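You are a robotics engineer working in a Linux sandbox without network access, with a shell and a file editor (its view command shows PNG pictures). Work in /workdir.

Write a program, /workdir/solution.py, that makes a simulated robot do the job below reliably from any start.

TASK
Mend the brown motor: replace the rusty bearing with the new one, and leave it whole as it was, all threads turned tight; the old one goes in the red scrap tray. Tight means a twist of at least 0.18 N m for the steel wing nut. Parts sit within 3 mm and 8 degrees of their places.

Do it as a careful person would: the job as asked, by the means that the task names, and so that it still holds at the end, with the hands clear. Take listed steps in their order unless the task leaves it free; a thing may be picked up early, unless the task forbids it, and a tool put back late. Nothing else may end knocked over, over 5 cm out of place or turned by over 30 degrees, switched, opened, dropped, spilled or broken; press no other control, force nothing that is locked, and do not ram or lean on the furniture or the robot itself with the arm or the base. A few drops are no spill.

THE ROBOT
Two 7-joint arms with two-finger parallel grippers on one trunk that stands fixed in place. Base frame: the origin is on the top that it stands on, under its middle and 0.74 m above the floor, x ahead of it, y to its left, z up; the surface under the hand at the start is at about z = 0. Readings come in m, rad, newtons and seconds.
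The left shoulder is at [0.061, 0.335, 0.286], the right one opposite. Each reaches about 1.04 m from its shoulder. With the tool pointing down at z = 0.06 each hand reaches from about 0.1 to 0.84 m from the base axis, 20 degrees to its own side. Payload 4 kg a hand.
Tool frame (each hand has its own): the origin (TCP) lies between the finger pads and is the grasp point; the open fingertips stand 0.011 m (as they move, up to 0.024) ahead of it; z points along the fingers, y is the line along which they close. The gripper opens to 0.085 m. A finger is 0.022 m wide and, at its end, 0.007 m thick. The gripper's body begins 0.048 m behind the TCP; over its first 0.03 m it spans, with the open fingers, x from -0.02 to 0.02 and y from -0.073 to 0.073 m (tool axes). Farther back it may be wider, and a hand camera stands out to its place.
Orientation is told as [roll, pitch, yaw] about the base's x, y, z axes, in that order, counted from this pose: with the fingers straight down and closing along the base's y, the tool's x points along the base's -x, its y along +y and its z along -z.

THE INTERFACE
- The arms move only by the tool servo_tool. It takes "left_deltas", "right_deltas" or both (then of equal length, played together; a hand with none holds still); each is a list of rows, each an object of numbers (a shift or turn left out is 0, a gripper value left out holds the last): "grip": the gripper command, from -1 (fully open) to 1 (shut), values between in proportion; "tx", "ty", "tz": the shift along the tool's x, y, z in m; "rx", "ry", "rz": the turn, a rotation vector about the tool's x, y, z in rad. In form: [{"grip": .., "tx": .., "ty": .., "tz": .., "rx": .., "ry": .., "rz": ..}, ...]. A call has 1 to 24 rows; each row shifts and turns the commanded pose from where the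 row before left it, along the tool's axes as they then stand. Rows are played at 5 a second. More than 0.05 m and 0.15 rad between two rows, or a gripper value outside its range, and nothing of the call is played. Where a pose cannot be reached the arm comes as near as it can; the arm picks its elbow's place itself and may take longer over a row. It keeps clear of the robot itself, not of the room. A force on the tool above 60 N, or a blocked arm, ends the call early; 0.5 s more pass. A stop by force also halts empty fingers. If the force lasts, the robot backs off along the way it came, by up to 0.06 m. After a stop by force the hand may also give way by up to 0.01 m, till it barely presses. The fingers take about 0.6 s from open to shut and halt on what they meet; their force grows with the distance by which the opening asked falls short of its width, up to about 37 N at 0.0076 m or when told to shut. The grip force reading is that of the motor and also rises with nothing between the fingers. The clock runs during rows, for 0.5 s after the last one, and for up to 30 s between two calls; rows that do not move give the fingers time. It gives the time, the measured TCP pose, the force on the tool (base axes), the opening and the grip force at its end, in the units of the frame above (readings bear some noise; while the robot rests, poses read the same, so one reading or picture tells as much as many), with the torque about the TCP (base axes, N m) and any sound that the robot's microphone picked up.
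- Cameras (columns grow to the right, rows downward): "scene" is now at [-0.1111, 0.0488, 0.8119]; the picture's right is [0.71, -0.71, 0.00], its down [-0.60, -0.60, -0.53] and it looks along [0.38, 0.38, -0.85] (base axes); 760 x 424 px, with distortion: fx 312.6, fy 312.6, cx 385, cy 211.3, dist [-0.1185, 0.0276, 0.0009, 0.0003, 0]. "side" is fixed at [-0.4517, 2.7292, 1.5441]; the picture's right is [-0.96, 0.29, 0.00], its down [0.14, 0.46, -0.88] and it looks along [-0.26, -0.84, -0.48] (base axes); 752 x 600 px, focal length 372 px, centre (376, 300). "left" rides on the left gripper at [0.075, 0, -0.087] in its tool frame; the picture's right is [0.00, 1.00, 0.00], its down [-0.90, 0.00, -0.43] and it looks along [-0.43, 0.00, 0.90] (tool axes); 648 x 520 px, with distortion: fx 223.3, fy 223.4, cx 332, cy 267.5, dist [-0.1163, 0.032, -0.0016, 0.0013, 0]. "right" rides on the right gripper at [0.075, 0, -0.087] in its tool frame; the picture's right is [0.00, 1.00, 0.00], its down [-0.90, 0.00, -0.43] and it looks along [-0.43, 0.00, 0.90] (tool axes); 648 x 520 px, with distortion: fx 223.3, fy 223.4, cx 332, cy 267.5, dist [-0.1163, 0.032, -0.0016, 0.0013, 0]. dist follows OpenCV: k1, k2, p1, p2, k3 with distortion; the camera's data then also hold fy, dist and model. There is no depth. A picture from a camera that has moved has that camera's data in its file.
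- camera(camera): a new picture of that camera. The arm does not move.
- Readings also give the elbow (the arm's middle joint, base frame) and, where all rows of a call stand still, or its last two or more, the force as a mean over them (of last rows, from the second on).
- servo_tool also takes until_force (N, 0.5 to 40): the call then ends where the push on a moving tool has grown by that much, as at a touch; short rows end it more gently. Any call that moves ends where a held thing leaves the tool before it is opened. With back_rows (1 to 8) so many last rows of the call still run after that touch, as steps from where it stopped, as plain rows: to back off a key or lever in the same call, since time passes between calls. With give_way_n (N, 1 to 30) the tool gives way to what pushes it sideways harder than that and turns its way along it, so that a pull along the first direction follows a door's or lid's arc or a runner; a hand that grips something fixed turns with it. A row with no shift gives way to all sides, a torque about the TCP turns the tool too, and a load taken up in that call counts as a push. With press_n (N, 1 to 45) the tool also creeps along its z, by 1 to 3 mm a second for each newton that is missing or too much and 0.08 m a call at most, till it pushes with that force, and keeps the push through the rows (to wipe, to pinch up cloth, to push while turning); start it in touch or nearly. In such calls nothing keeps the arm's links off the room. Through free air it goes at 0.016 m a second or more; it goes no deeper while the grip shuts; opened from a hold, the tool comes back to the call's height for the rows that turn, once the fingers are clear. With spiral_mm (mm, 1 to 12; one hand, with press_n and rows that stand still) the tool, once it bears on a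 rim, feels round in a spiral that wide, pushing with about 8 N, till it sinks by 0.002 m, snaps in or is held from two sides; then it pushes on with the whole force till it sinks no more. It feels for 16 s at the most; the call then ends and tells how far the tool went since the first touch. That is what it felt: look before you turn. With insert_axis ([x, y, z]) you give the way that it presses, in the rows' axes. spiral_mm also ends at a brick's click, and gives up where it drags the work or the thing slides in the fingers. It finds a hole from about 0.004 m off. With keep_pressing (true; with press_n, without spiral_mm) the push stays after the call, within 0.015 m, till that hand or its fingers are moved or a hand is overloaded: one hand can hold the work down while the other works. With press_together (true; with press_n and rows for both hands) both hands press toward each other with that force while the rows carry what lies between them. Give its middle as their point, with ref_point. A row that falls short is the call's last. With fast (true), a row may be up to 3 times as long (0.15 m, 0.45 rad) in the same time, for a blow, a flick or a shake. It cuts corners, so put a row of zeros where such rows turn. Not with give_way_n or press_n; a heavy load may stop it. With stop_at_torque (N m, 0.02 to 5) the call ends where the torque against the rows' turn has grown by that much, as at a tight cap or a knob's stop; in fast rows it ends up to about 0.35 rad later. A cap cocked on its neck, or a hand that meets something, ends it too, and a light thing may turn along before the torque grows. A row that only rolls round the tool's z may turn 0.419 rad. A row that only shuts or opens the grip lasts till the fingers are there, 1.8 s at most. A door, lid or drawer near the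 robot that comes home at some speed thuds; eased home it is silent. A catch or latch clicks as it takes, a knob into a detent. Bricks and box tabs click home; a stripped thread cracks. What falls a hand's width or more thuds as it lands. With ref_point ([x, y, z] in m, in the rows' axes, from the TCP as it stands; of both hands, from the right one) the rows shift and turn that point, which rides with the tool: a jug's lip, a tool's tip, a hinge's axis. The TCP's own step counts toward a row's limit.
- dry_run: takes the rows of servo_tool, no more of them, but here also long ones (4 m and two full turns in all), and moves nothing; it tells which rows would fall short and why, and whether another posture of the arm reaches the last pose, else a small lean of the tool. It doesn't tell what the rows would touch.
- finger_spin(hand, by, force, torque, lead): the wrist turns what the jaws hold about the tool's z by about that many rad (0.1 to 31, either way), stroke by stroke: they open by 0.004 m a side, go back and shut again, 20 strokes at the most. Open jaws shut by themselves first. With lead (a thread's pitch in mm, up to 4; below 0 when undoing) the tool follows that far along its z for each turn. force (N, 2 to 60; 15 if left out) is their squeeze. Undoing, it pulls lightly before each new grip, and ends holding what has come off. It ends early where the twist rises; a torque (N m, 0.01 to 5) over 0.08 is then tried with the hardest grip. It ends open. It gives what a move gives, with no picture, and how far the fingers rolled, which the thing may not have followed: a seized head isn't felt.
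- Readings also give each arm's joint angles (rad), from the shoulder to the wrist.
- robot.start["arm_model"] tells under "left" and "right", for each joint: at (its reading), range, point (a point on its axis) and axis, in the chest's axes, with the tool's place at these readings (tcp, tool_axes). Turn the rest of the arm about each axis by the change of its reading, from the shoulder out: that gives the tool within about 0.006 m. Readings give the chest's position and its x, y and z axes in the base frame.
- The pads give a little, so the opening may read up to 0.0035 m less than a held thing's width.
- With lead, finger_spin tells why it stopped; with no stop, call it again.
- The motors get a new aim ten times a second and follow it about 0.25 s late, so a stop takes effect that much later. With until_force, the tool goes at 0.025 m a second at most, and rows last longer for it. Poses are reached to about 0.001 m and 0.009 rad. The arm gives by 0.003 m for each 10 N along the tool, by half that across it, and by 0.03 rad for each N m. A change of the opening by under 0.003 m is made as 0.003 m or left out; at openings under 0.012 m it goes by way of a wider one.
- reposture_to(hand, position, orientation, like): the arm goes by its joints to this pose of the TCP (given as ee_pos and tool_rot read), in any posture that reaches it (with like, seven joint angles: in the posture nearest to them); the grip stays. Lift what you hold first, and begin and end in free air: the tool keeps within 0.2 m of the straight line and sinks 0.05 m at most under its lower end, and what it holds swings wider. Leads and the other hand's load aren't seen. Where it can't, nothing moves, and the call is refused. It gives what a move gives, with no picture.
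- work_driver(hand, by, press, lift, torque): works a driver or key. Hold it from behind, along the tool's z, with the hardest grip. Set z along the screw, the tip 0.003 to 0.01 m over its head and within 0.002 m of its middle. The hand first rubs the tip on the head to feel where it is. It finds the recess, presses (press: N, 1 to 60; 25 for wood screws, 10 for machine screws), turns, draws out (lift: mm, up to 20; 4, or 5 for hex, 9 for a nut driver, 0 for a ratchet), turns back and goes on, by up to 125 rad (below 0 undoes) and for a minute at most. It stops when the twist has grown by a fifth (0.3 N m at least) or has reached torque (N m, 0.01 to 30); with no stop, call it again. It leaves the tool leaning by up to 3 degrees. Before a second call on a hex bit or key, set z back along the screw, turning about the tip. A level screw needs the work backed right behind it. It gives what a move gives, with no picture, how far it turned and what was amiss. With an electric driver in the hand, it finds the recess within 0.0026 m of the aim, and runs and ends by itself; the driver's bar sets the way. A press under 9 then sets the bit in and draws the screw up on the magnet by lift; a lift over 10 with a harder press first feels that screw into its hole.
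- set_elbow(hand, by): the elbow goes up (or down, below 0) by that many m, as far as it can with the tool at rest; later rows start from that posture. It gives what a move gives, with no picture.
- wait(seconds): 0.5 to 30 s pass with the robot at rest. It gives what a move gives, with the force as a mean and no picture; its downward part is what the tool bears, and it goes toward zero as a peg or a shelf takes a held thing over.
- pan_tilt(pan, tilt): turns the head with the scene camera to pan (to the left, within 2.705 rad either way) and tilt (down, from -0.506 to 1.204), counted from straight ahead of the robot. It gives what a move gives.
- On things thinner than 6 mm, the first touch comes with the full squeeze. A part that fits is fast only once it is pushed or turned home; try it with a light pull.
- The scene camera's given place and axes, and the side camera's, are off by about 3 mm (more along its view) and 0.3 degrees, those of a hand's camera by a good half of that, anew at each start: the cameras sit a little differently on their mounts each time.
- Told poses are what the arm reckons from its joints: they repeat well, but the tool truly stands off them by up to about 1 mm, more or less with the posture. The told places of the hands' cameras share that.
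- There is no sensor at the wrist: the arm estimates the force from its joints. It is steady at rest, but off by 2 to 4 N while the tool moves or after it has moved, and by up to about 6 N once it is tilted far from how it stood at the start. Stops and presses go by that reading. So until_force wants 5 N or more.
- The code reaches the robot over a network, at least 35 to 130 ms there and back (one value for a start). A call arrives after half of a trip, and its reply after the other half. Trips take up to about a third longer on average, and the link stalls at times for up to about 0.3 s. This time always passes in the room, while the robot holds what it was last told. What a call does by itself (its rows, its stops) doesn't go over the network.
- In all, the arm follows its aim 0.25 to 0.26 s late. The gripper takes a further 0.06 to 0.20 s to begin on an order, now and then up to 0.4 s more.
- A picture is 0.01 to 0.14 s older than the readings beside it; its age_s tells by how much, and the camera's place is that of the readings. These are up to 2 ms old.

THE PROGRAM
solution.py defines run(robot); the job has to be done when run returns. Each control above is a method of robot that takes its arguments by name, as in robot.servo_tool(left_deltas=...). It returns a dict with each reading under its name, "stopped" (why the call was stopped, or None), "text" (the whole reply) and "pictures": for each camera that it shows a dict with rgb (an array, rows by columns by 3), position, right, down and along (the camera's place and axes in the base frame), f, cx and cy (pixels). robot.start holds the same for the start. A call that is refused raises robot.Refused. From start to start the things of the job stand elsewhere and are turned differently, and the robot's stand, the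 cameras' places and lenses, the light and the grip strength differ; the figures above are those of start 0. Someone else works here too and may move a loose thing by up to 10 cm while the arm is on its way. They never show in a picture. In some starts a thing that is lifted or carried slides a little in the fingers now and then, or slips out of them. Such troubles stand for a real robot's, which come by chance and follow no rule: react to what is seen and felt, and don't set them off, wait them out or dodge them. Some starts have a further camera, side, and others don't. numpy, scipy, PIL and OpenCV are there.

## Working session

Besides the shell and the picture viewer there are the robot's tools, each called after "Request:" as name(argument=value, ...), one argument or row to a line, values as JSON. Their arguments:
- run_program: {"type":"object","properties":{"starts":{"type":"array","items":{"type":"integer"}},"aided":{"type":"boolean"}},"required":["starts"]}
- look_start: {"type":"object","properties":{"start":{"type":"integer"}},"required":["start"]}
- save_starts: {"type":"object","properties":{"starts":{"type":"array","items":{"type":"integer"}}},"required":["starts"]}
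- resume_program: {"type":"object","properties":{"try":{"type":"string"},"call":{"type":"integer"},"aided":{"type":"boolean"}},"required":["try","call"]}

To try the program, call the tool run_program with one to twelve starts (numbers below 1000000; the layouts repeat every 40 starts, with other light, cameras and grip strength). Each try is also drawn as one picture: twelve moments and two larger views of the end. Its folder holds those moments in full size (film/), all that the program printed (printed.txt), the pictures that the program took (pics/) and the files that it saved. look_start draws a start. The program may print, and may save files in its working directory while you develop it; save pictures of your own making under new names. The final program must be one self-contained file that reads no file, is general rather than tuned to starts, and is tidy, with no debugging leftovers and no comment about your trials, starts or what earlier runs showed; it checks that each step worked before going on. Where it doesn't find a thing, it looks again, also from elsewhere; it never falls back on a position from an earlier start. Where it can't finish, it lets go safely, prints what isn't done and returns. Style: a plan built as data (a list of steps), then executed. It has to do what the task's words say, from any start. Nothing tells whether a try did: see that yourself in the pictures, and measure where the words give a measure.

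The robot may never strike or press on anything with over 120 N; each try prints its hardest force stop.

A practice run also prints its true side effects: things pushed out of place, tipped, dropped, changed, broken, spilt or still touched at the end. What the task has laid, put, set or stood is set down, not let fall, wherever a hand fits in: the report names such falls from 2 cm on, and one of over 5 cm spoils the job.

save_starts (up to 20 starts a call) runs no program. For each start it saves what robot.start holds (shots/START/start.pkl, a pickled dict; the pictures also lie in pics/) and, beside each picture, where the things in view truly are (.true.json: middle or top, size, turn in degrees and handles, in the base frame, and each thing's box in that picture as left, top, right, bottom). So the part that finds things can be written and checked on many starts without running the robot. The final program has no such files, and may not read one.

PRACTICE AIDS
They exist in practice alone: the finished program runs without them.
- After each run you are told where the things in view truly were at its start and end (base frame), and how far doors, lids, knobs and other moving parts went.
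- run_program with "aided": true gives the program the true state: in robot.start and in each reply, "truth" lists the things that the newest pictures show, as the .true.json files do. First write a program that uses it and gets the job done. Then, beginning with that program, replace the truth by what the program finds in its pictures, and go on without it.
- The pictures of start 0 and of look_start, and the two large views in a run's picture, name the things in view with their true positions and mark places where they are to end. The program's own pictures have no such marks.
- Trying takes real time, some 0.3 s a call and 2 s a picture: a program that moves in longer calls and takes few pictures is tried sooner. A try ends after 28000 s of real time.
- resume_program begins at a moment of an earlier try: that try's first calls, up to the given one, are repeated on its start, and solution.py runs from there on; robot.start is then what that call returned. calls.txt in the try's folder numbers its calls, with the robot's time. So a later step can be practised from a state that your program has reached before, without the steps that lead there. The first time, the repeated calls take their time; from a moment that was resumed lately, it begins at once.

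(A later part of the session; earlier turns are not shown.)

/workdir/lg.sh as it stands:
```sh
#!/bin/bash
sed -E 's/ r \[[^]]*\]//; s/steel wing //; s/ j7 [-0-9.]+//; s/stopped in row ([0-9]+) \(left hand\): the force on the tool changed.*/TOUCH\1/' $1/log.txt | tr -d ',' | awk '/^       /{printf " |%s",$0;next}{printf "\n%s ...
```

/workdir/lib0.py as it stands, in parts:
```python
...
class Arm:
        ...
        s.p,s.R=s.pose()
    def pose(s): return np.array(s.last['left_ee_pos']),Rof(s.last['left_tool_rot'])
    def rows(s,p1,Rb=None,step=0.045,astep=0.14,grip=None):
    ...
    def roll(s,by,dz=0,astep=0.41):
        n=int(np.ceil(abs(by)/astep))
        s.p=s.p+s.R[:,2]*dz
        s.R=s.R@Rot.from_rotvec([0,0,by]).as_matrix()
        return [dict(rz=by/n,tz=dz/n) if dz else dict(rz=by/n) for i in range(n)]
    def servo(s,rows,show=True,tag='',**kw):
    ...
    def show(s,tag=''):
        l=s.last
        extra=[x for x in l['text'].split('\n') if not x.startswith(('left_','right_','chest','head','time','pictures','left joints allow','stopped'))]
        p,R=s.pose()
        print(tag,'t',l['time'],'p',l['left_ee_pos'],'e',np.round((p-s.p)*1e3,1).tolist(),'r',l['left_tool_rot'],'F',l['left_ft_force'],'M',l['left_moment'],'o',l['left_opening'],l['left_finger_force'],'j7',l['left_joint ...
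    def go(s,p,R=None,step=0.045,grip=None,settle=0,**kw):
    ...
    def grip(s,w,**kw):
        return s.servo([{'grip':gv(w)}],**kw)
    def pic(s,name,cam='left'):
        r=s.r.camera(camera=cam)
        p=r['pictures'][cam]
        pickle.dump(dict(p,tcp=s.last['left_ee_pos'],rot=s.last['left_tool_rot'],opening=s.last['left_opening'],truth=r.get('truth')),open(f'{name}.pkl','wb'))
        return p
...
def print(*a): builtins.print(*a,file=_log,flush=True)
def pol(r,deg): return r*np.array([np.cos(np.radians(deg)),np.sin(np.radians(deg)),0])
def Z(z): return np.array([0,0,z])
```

Request:
resume_program(
  try="runs/008_start1",
  call=156,
  aided=true,
)

```text
start 1: the program ran to its end; ended at 609 s after 120 calls; force stops 0; side effects: wc nut0 is still touched; picture: runs/009_start1/film.png
truly, at the start (base frame, m): new bearing middle [0.424, 0.399, 0.015], turned -91.0 degrees; motor top cover middle [0.484, 0.555, 0.072], turned -135.0 degrees; cream canopy middle [0.484, 0.555, 0.108], turned -135.0 degrees; steel wing nut middle [0.546, 0.494, 0.06], turned -135.0 degrees; steel wing nut middle [0.507, 0.639, 0.06], turned -135.0 degrees; steel wing nut middle [0.401, 0.533, 0.06], turned -135.0 degrees; red scrap tray top [0.279, 0.416, 0.013], turned 13.0 degrees; ceiling fan motor middle [0.484, 0.555, 0.071], turned -135.0 degrees; red scrap tray middle [0.279, 0.416, 0.02], turned 13.0 degrees; ceiling fan job board middle [0.495, 0.544, 0.016], turned -135.0 degrees; blue work t-shirt middle [0.258, 0.078, 0.044], its own corners (two of the hem, then the upper outer ends) [[0.186, 0.139, 0.003], [0.278, 0.084, 0.002], [0.113, 0.047, 0.012], [0.252, 0.168, 0.001]], the middle of its top edge [0.313, -0.021, 0.004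], 12% lying open; ceiling fan leaflet middle [0.73, 0.314, 0.133], turned -146.0 degrees; bright starting coil middle [0.152, -0.11, 0.034], turned -45.0 degrees
truly, at the end (base frame, m): new bearing middle [0.481, 0.554, 0.074], turned -97.0 degrees; motor top cover middle [0.481, 0.554, 0.072], turned -135.0 degrees; cream canopy middle [0.363, 0.266, 0.021], turned -135.0 degrees; steel wing nut middle [0.397, 0.528, 0.083], turned -154.0 degrees; steel wing nut middle [0.505, 0.371, 0.018], turned -156.0 degrees; steel wing nut middle [0.426, 0.294, 0.018], turned -155.0 degrees; rusty bearing middle [0.279, 0.417, 0.019], turned -134.0 degrees; red scrap tray top [0.278, 0.416, 0.013], turned 13.0 degrees; ceiling fan motor middle [0.481, 0.554, 0.071], turned -134.0 degrees; ceiling fan job board middle [0.494, 0.544, 0.016], turned -135.0 degrees; red scrap tray middle [0.278, 0.416, 0.02], turned 13.0 degrees; blue work t-shirt middle [0.258, 0.078, 0.044], its own corners (two of the hem, then the upper outer ends) [[0.186, 0.139, 0.003], [0.278, 0.084, 0.002], [0.113, 0.047, 0.012], [0.252, 0.168, 0.001]], the middle of its top edge [0.313, -0.021, 0.004], 12% lying open; ceiling fan leaflet middle [0.73, 0.314, 0.133], turned -146.0 degrees; bright starting coil middle [0.152, -0.11, 0.034], turned -45.0 degrees
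```

```bash
cd /workdir; F=$(ls -d runs/* | tail -1); echo $F; ./lg.sh $F | sed -E 's/ M \[[^]]*\]//; s/ t [0-9.]+//; s/motor top //; s/ceiling fan //'
```

```text
runs/009_start1

start p [0.4239 0.3993 0.1195] e [-0.1 0.3 -0.5] F [1.0 -1.3 2.2] o 0.0504 0.0 ['taken']
atB p [0.4236 0.3993 0.0337] e [-0.4 0.3 -0.3] F [0.0 -0.2 1.7] o 0.0504 0.1 
grip p [0.4235 0.3994 0.0337] e [-0.5 0.4 -0.3] F [-0.1 0.0 1.8] o 0.0344 31.5 | new bearing [0.484 0.557 0.161] -92.0 0 [0.155 0.166] | motor [0.485 0.555 0.071] -135.0 0 [0.012 0.13]
bearing off 0.0 p [0.4848 0.5551 0.1394] e [0.0 0.1 -0.6] F [0.9 -1.7 1.9] o 0.0344 31.4 | new bearing [0.485 0.555 0.121] -93.0 0 [0.115 0.126]
bearing off 0.0015 p [0.4855 0.5558 0.1519] e [-0.4 -0.3 11.9] F [1.1 -2.7 0.9] o 0.0332 29.5 TOUCH7 | new bearing [0.485 0.556 0.133] -98.0 7 [0.125 0.142]
spiral p [0.4852 0.5556 0.1415] e [-0.7 -0.5 -10.4] F [0.6 -8.5 8.3] o 0.0332 29.6 ['the left tool went since the first touch: [-0.0004 0.0002 -0.0067]'] | new bearing [0.485 0.555 0.124] -98.0 2 [0.117 0.13]
bearing off 0.003 p [0.485 0.562 0.1536] e [-1.9 4.9 13.6] F [-0.1 0.2 1.9] o 0.0332 29.6 TOUCH6 | new bearing [0.484 0.562 0.136] -98.0 2 [0.129 0.142]
spiral p [0.4851 0.5551 0.0914] e [-1.8 -2.0 -62.2] F [-0.2 -0.4 1.5] o 0.0332 29.8 stopped in row 6 (left hand): it sank and bears again or is held from two sides; the commanded pose is now the measured one ['the left tool went since the first touch: [0.0 -0.0069 -0.0621]'] | new bearing [0.485 0.55
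bearing off -0.003 p [0.4813 0.5521 0.1534] e [-1.4 -0.8 13.4] F [0.5 -0.9 2.0] o 0.0332 28.9 TOUCH7 | new bearing [0.481 0.552 0.136] -97.0 1 [0.13 0.141]
spiral p [0.4854 0.5553 0.0911] e [2.7 2.4 -62.3] F [-1.1 -0.2 2.1] o 0.0332 29.4 stopped in row 6 (left hand): it sank and bears again or is held from two sides; the commanded pose is now the measured one ['the left tool went since the first touch: [0.0031 0.0028 -0.0622]'] | new bearing [0.485 0.55
bearing off 0.0 p [0.4849 0.555 0.1398] e [0.1 0.0 -0.2] F [2.7 0.9 3.1] o 0.0332 29.4 | new bearing [0.485 0.555 0.122] -97.0 0 [0.117 0.128]
down p [0.4849 0.5553 0.0996] e [0.1 0.3 -0.4] F [0.1 0.1 1.7] o 0.0332 29.4 
seat p [0.4852 0.5551 0.0912] e [0.4 0.1 6.2] F [-1.4 -2.4 14.1] o 0.0332 29.6 | new bearing [0.485 0.555 0.074] -97.0 0 [0.068 0.079] | new bearing [0.485 0.555 0.074] -97.0 0 [0.068 0.079] | motor [0.485 0.555 0.071] -135.0 0 [0.012 0.13]
at cover p [0.6075 0.7298 0.0644] e [-4.5 3.8 3.4] F [0.4 -0.9 0.5] o 0.0704 0.1 
grip p [0.6078 0.7302 0.0652] e [-4.2 4.2 4.2] F [0.8 -2.3 2.7] o 0.0448 31.7 | cover [0.483 0.554 0.162] -135.0 0 [0.137 0.186]
cover off 0.002 p [0.4861 0.5558 0.119] e [-0.1 -0.6 -1.0] F [-0.5 -1.7 -0.6] o 0.0448 31.5 | cover [0.485 0.556 0.087] -135.0 0 [0.063 0.111]
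cover off 0.004 p [0.4863 0.5569 0.14] e [-1.3 -0.9 20.0] F [0.1 -0.7 -1.7] o 0.0448 31.8 TOUCH14 | cover [0.485 0.556 0.108] -135.0 3 [0.079 0.137]
spiral p [0.4852 0.5556 0.1037] e [-2.4 -2.2 -36.3] F [0.8 -1.7 -1.1] o 0.0448 31.6 stopped in row 6 (left hand): it sank and bears again or is held from two sides; the commanded pose is now the measured one ['the left tool went since the first touch: [-0.0014 -0.0013 -0.0366]'] | cover [0.
cover off 0.0 p [0.4847 0.5546 0.1198] e [-0.1 -0.4 -0.2] F [0.3 -1.3 -1.4] o 0.0448 31.7 | cover [0.484 0.555 0.088] -135.0 0 [0.064 0.112]
cover in p [0.4851 0.5545 0.1235] e [0.3 -0.5 -1.5] F [0.4 -0.1 -0.7] o 0.0448 31.7 
cover yaw 3 p [0.4852 0.5551 0.1209] e [0.4 0.1 26.9] F [0.7 -1.2 -1.3] o 0.0448 31.2 TOUCH4 | cover [0.485 0.555 0.089] -132.0 0 [0.065 0.113] | motor [0.485 0.555 0.071] -135.0 0 [0.012 0.13]
cover yaw 2 p [0.4852 0.5556 0.1191] e [0.4 0.6 25.1] F [-1.1 -0.3 -3.5] o 0.0448 31.4 TOUCH5 | cover [0.485 0.556 0.088] -134.0 1 [0.063 0.113] | motor [0.485 0.555 0.071] -135.0 0 [0.012 0.13]
cover yaw 1 p [0.4851 0.5559 0.1036] e [0.3 0.9 9.6] F [-0.1 -0.5 -0.8] o 0.0448 31.7 TOUCH12 | cover [0.485 0.556 0.072] -135.0 0 [0.048 0.096] | motor [0.485 0.555 0.071] -135.0 0 [0.012 0.13]
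cover yaw -1 p [0.4846 0.555 0.1203] e [-0.2 0.0 26.3] F [-0.2 -1.2 -1.6] o 0.0448 31.6 TOUCH4 | cover [0.484 0.555 0.089] -137.0 0 [0.065 0.113] | motor [0.485 0.555 0.071] -135.0 0 [0.012 0.13]
cover yaw -2 p [0.4851 0.555 0.1206] e [0.3 0.0 26.6] F [0.6 0.2 -2.1] o 0.0448 31.6 TOUCH4 | cover [0.484 0.555 0.089] -138.0 0 [0.065 0.113] | motor [0.485 0.555 0.071] -135.0 0 [0.012 0.13]
cover yaw -3 p [0.4852 0.5553 0.1205] e [0.4 0.3 26.5] F [-0.6 0.4 -1.1] o 0.0448 31.3 TOUCH4 | cover [0.485 0.555 0.089] -139.0 0 [0.065 0.113] | motor [0.485 0.555 0.071] -135.0 0 [0.012 0.13]
cover yaw 0 p [0.4851 0.5554 0.1196] e [0.3 0.4 25.6] F [0.8 -2.8 -1.0] o 0.0448 31.6 TOUCH4 | cover [0.485 0.555 0.088] -136.0 0 [0.064 0.112] | motor [0.485 0.555 0.071] -135.0 0 [0.012 0.13] | motor top cover [0.485 0.556 0.072] -134.0 0 [0.048 0.096]
nut grip p [0.4762 0.3327 0.0333] e [9.2 0.7 -2.7] F [0.4 -0.8 3.1] o 0.0124 31.5 | nut [0.471 0.328 0.018] -153.0 2 [0.009 0.028] | nut [0.397 0.525 0.088] -153.0 1 [0.079 0.097]
nut off 0 p [0.4024 0.53 0.0884] e [1.2 -2.6 10.4] F [0.3 -0.8 2.1] o 0.0124 31.8 TOUCH8 | nut [0.397 0.525 0.073] -153.0 1 [0.064 0.083]
spiral p [0.4017 0.5293 0.0752] e [0.5 -3.3 -13.2] F [-0.7 -0.2 2.0] o 0.0124 31.4 stopped in row 6 (left hand): it sank and bears again or is held from two sides; the commanded pose is now the measured one ['the left tool went since the first touch: [-0.0006 -0.0004 -0.0132]'] | nut [0.397 0.525 0.0
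nut off 0.001 p [0.4013 0.5325 0.089] e [-0.6 -0.8 11.0] F [-0.5 -1.8 1.7] o 0.0124 31.5 TOUCH9 | nut [0.397 0.528 0.074] -153.0 1 [0.065 0.083]
spiral p [0.4015 0.5282 0.0752] e [-0.4 -5.1 -13.8] F [-0.3 -1.9 2.7] o 0.0124 31.2 stopped in row 6 (left hand): it sank and bears again or is held from two sides; the commanded pose is now the measured one ['the left tool went since the first touch: [-0.0001 -0.0044 -0.0138]'] | nut [0.397 0.523 0.
nut off 0.002 p [0.4022 0.5336 0.0889] e [-0.4 -0.4 10.9] F [-0.3 -0.5 1.8] o 0.0124 31.8 TOUCH8 | nut [0.397 0.529 0.074] -153.0 1 [0.065 0.083]
spiral p [0.406 0.5369 0.081] e [3.4 2.9 -7.9] F [-0.2 -0.3 2.2] o 0.0124 31.8 stopped in row 6 (left hand): it sank and bears again or is held from two sides; the commanded pose is now the measured one ['the left tool went since the first touch: [0.0037 0.003 -0.0081]'] | nut [0.401 0.532 0.066] -15
nut off 0.003 p [0.403 0.534 0.0885] e [-0.3 -0.7 10.5] F [-0.7 -0.9 1.8] o 0.0124 31.8 TOUCH8 | nut [0.399 0.53 0.073] -152.0 4 [0.063 0.083]
spiral p [0.4022 0.535 0.0815] e [-1.1 0.3 -7.0] F [-0.8 -0.7 1.8] o 0.0124 31.7 stopped in row 6 (left hand): it sank and bears again or is held from two sides; the commanded pose is now the measured one ['the left tool went since the first touch: [-0.0009 0.0008 -0.0071]'] | nut [0.398 0.53 0.066] -
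nut off -0.001 p [0.4001 0.5312 0.0898] e [-0.3 -0.7 11.8] F [0.6 -0.1 2.0] o 0.0124 32.0 TOUCH8 | nut [0.396 0.527 0.074] -151.0 4 [0.064 0.084]
spiral p [0.4021 0.5338 0.0817] e [1.7 1.9 -8.1] F [1.6 -0.3 2.3] o 0.0124 32.0 stopped in row 6 (left hand): it sank and bears again or is held from two sides; the commanded pose is now the measured one ['the left tool went since the first touch: [0.0019 0.0027 -0.0081]'] | nut [0.398 0.53 0.066] -1
nut off -0.002 p [0.4 0.5308 0.0905] e [0.3 -0.4 12.5] F [-0.5 -0.6 2.2] o 0.0124 32.4 TOUCH8 | nut [0.396 0.527 0.074] -153.0 3 [0.065 0.084]
spiral p [0.4023 0.5335 0.0821] e [2.6 2.3 -8.4] F [-0.8 -0.5 2.9] o 0.0124 31.7 stopped in row 6 (left hand): it sank and bears again or is held from two sides; the commanded pose is now the measured one ['the left tool went since the first touch: [0.0021 0.0024 -0.0082]'] | nut [0.398 0.529 0.066] 
nut off -0.003 p [0.3989 0.5303 0.0909] e [-0.1 -0.2 12.9] F [-0.5 -2.2 2.0] o 0.0124 32.0 TOUCH8 | nut [0.395 0.526 0.074] -153.0 4 [0.064 0.084]
spiral p [0.4019 0.5326 0.0823] e [2.9 2.1 -8.6] F [-0.6 -0.6 2.0] o 0.0124 32.0 stopped in row 6 (left hand): it sank and bears again or is held from two sides; the commanded pose is now the measured one ['the left tool went since the first touch: [0.0028 0.0024 -0.0083]'] | nut [0.398 0.529 0.066] -
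nut off 0 p [0.4016 0.5325 0.0825] e [0.4 -0.1 4.5] F [-0.1 -0.4 1.7] o 0.0124 31.6 TOUCH12 | nut [0.398 0.529 0.066] -154.0 0 [0.057 0.075]
real 504.2575755119324
```

```bash
cd /workdir
cat > body.py <<'EOF'
def run(robot):
    a=Arm(robot)
    T={t['name']:t for t in robot.start['truth'] if 'centre' in t}
    C=np.array(T['ceiling fan motor']['centre']); C[2]=0
    U=pol(1,45);V=pol(1,135)
    Y0=-2.356
    seen={}
    def watch(tag):
        p=np.array(a.last['left_ee_pos'])
        out=[]
        for t in a.last.get('truth',[]):
            if 'centre' in t and t['name'] in('cream canopy','new bearing','red scrap tray','ceiling fan motor'):
                c=np.array(t['centre']); rel=np.round(a.pose()[1].T@(c-p)*1e3)
                key=t['name']
                if key in seen and np.abs(seen[key][0]-c).max()>0.0021 and np.abs(seen[key][1]-rel).max()>1.1:
                    out.append(f"{key} {t['centre']} tilt {t['tilt']} rel {rel}")
                seen[key]=(c,rel)
        if out or a.last['stopped']: print(tag,a.last['time'],a.last['left_ee_pos'],a.last['left_opening'],out,(a.last['stopped'] or '')[:100],[x for x in a.last['text'].split('\n') if 'sound' in x or 'heard' in x])
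    def yaw_to(y):
        cur=np.arctan2(-a.R[1,0],-a.R[0,0])
        if cur>0.9: cur-=2*np.pi
        return a.roll(cur-y) if abs(cur-y)>1e-6 else []
    def mv(tag,p,yaw=None,step=0.045,**kw):
        rows=a.rows(p,step=step)+(yaw_to(yaw) if yaw is not None else [])+[{}]
        a.servo(rows,show=False,**kw); watch(tag)
    watch('start')
    mv('over',C+Z(0.25),Y0)
    for i,y in enumerate([-5.1,-3.93,-0.785,-2.356]):
        mv('look',C+Z(0.18),y); a.pic(f'm{i}')
    mv('down',C+Z(0.122)); a.grip(0.045,show=False); watch('grip'); a.pic('canopy_held')
    mv('up',C+Z(0.175),step=0.015)
    Pc=C-0.29*U-0.12*V
    mv('carry',Pc+Z(0.175)); mv('lower',Pc+Z(0.05)); a.pic('canopy_low')
    mv('set',Pc+Z(0.03),step=0.003,until_force=6); a.grip(0.075,show=False); watch('open'); mv('up',Pc+Z(0.2)); a.pic('canopy_on_board')
    mv('over',C+Z(0.3)-0.1*U); a.pic('over')
    for it in range(3):
        B=seen['new bearing'][0]*[1,1,0]
        mv('to bearing',B+Z(0.2)); mv('to bearing',B+Z(0.13)); a.pic(f'b{it}')
        if np.abs(seen['new bearing'][0]*[1,1,0]-B).max()<0.002: break
    for i,y in enumerate([-0.785,-3.93,-2.356]):
        mv('look',B+Z(0.13),y); a.pic(f'bv{i}')
    a.grip(0.055,show=False)
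    mv('down',B+Z(0.034),step=0.02,until_force=8); a.grip(0,show=False); watch('grip'); a.pic('b_grip')
    mv('up',B+Z(0.1)); a.pic('b_held0');mv('up',B+Z(0.19)); mv('carry',C+Z(0.19)); a.pic('b_held1'); mv('carry',B+Z(0.19)); mv('lower',B+Z(0.06)); a.pic('b_held2')
    mv('set',B+Z(0.03),step=0.003,until_force=6); a.grip(0.055,show=False); watch('open'); mv('up',B+Z(0.2))
    print(robot.dry_run(left_deltas=[{'tz':0.05},{'tz':1.0}])['text'][:900])
    r=robot.reposture_to(hand='left',position=list(C+Z(0.25)),orientation=[0,0,Y0],like=a.last['left_joint angles']); a.last=r; a.show('reposture')
EOF
cat lib0.py body.py > solution.py
```

```text
(no output)
```

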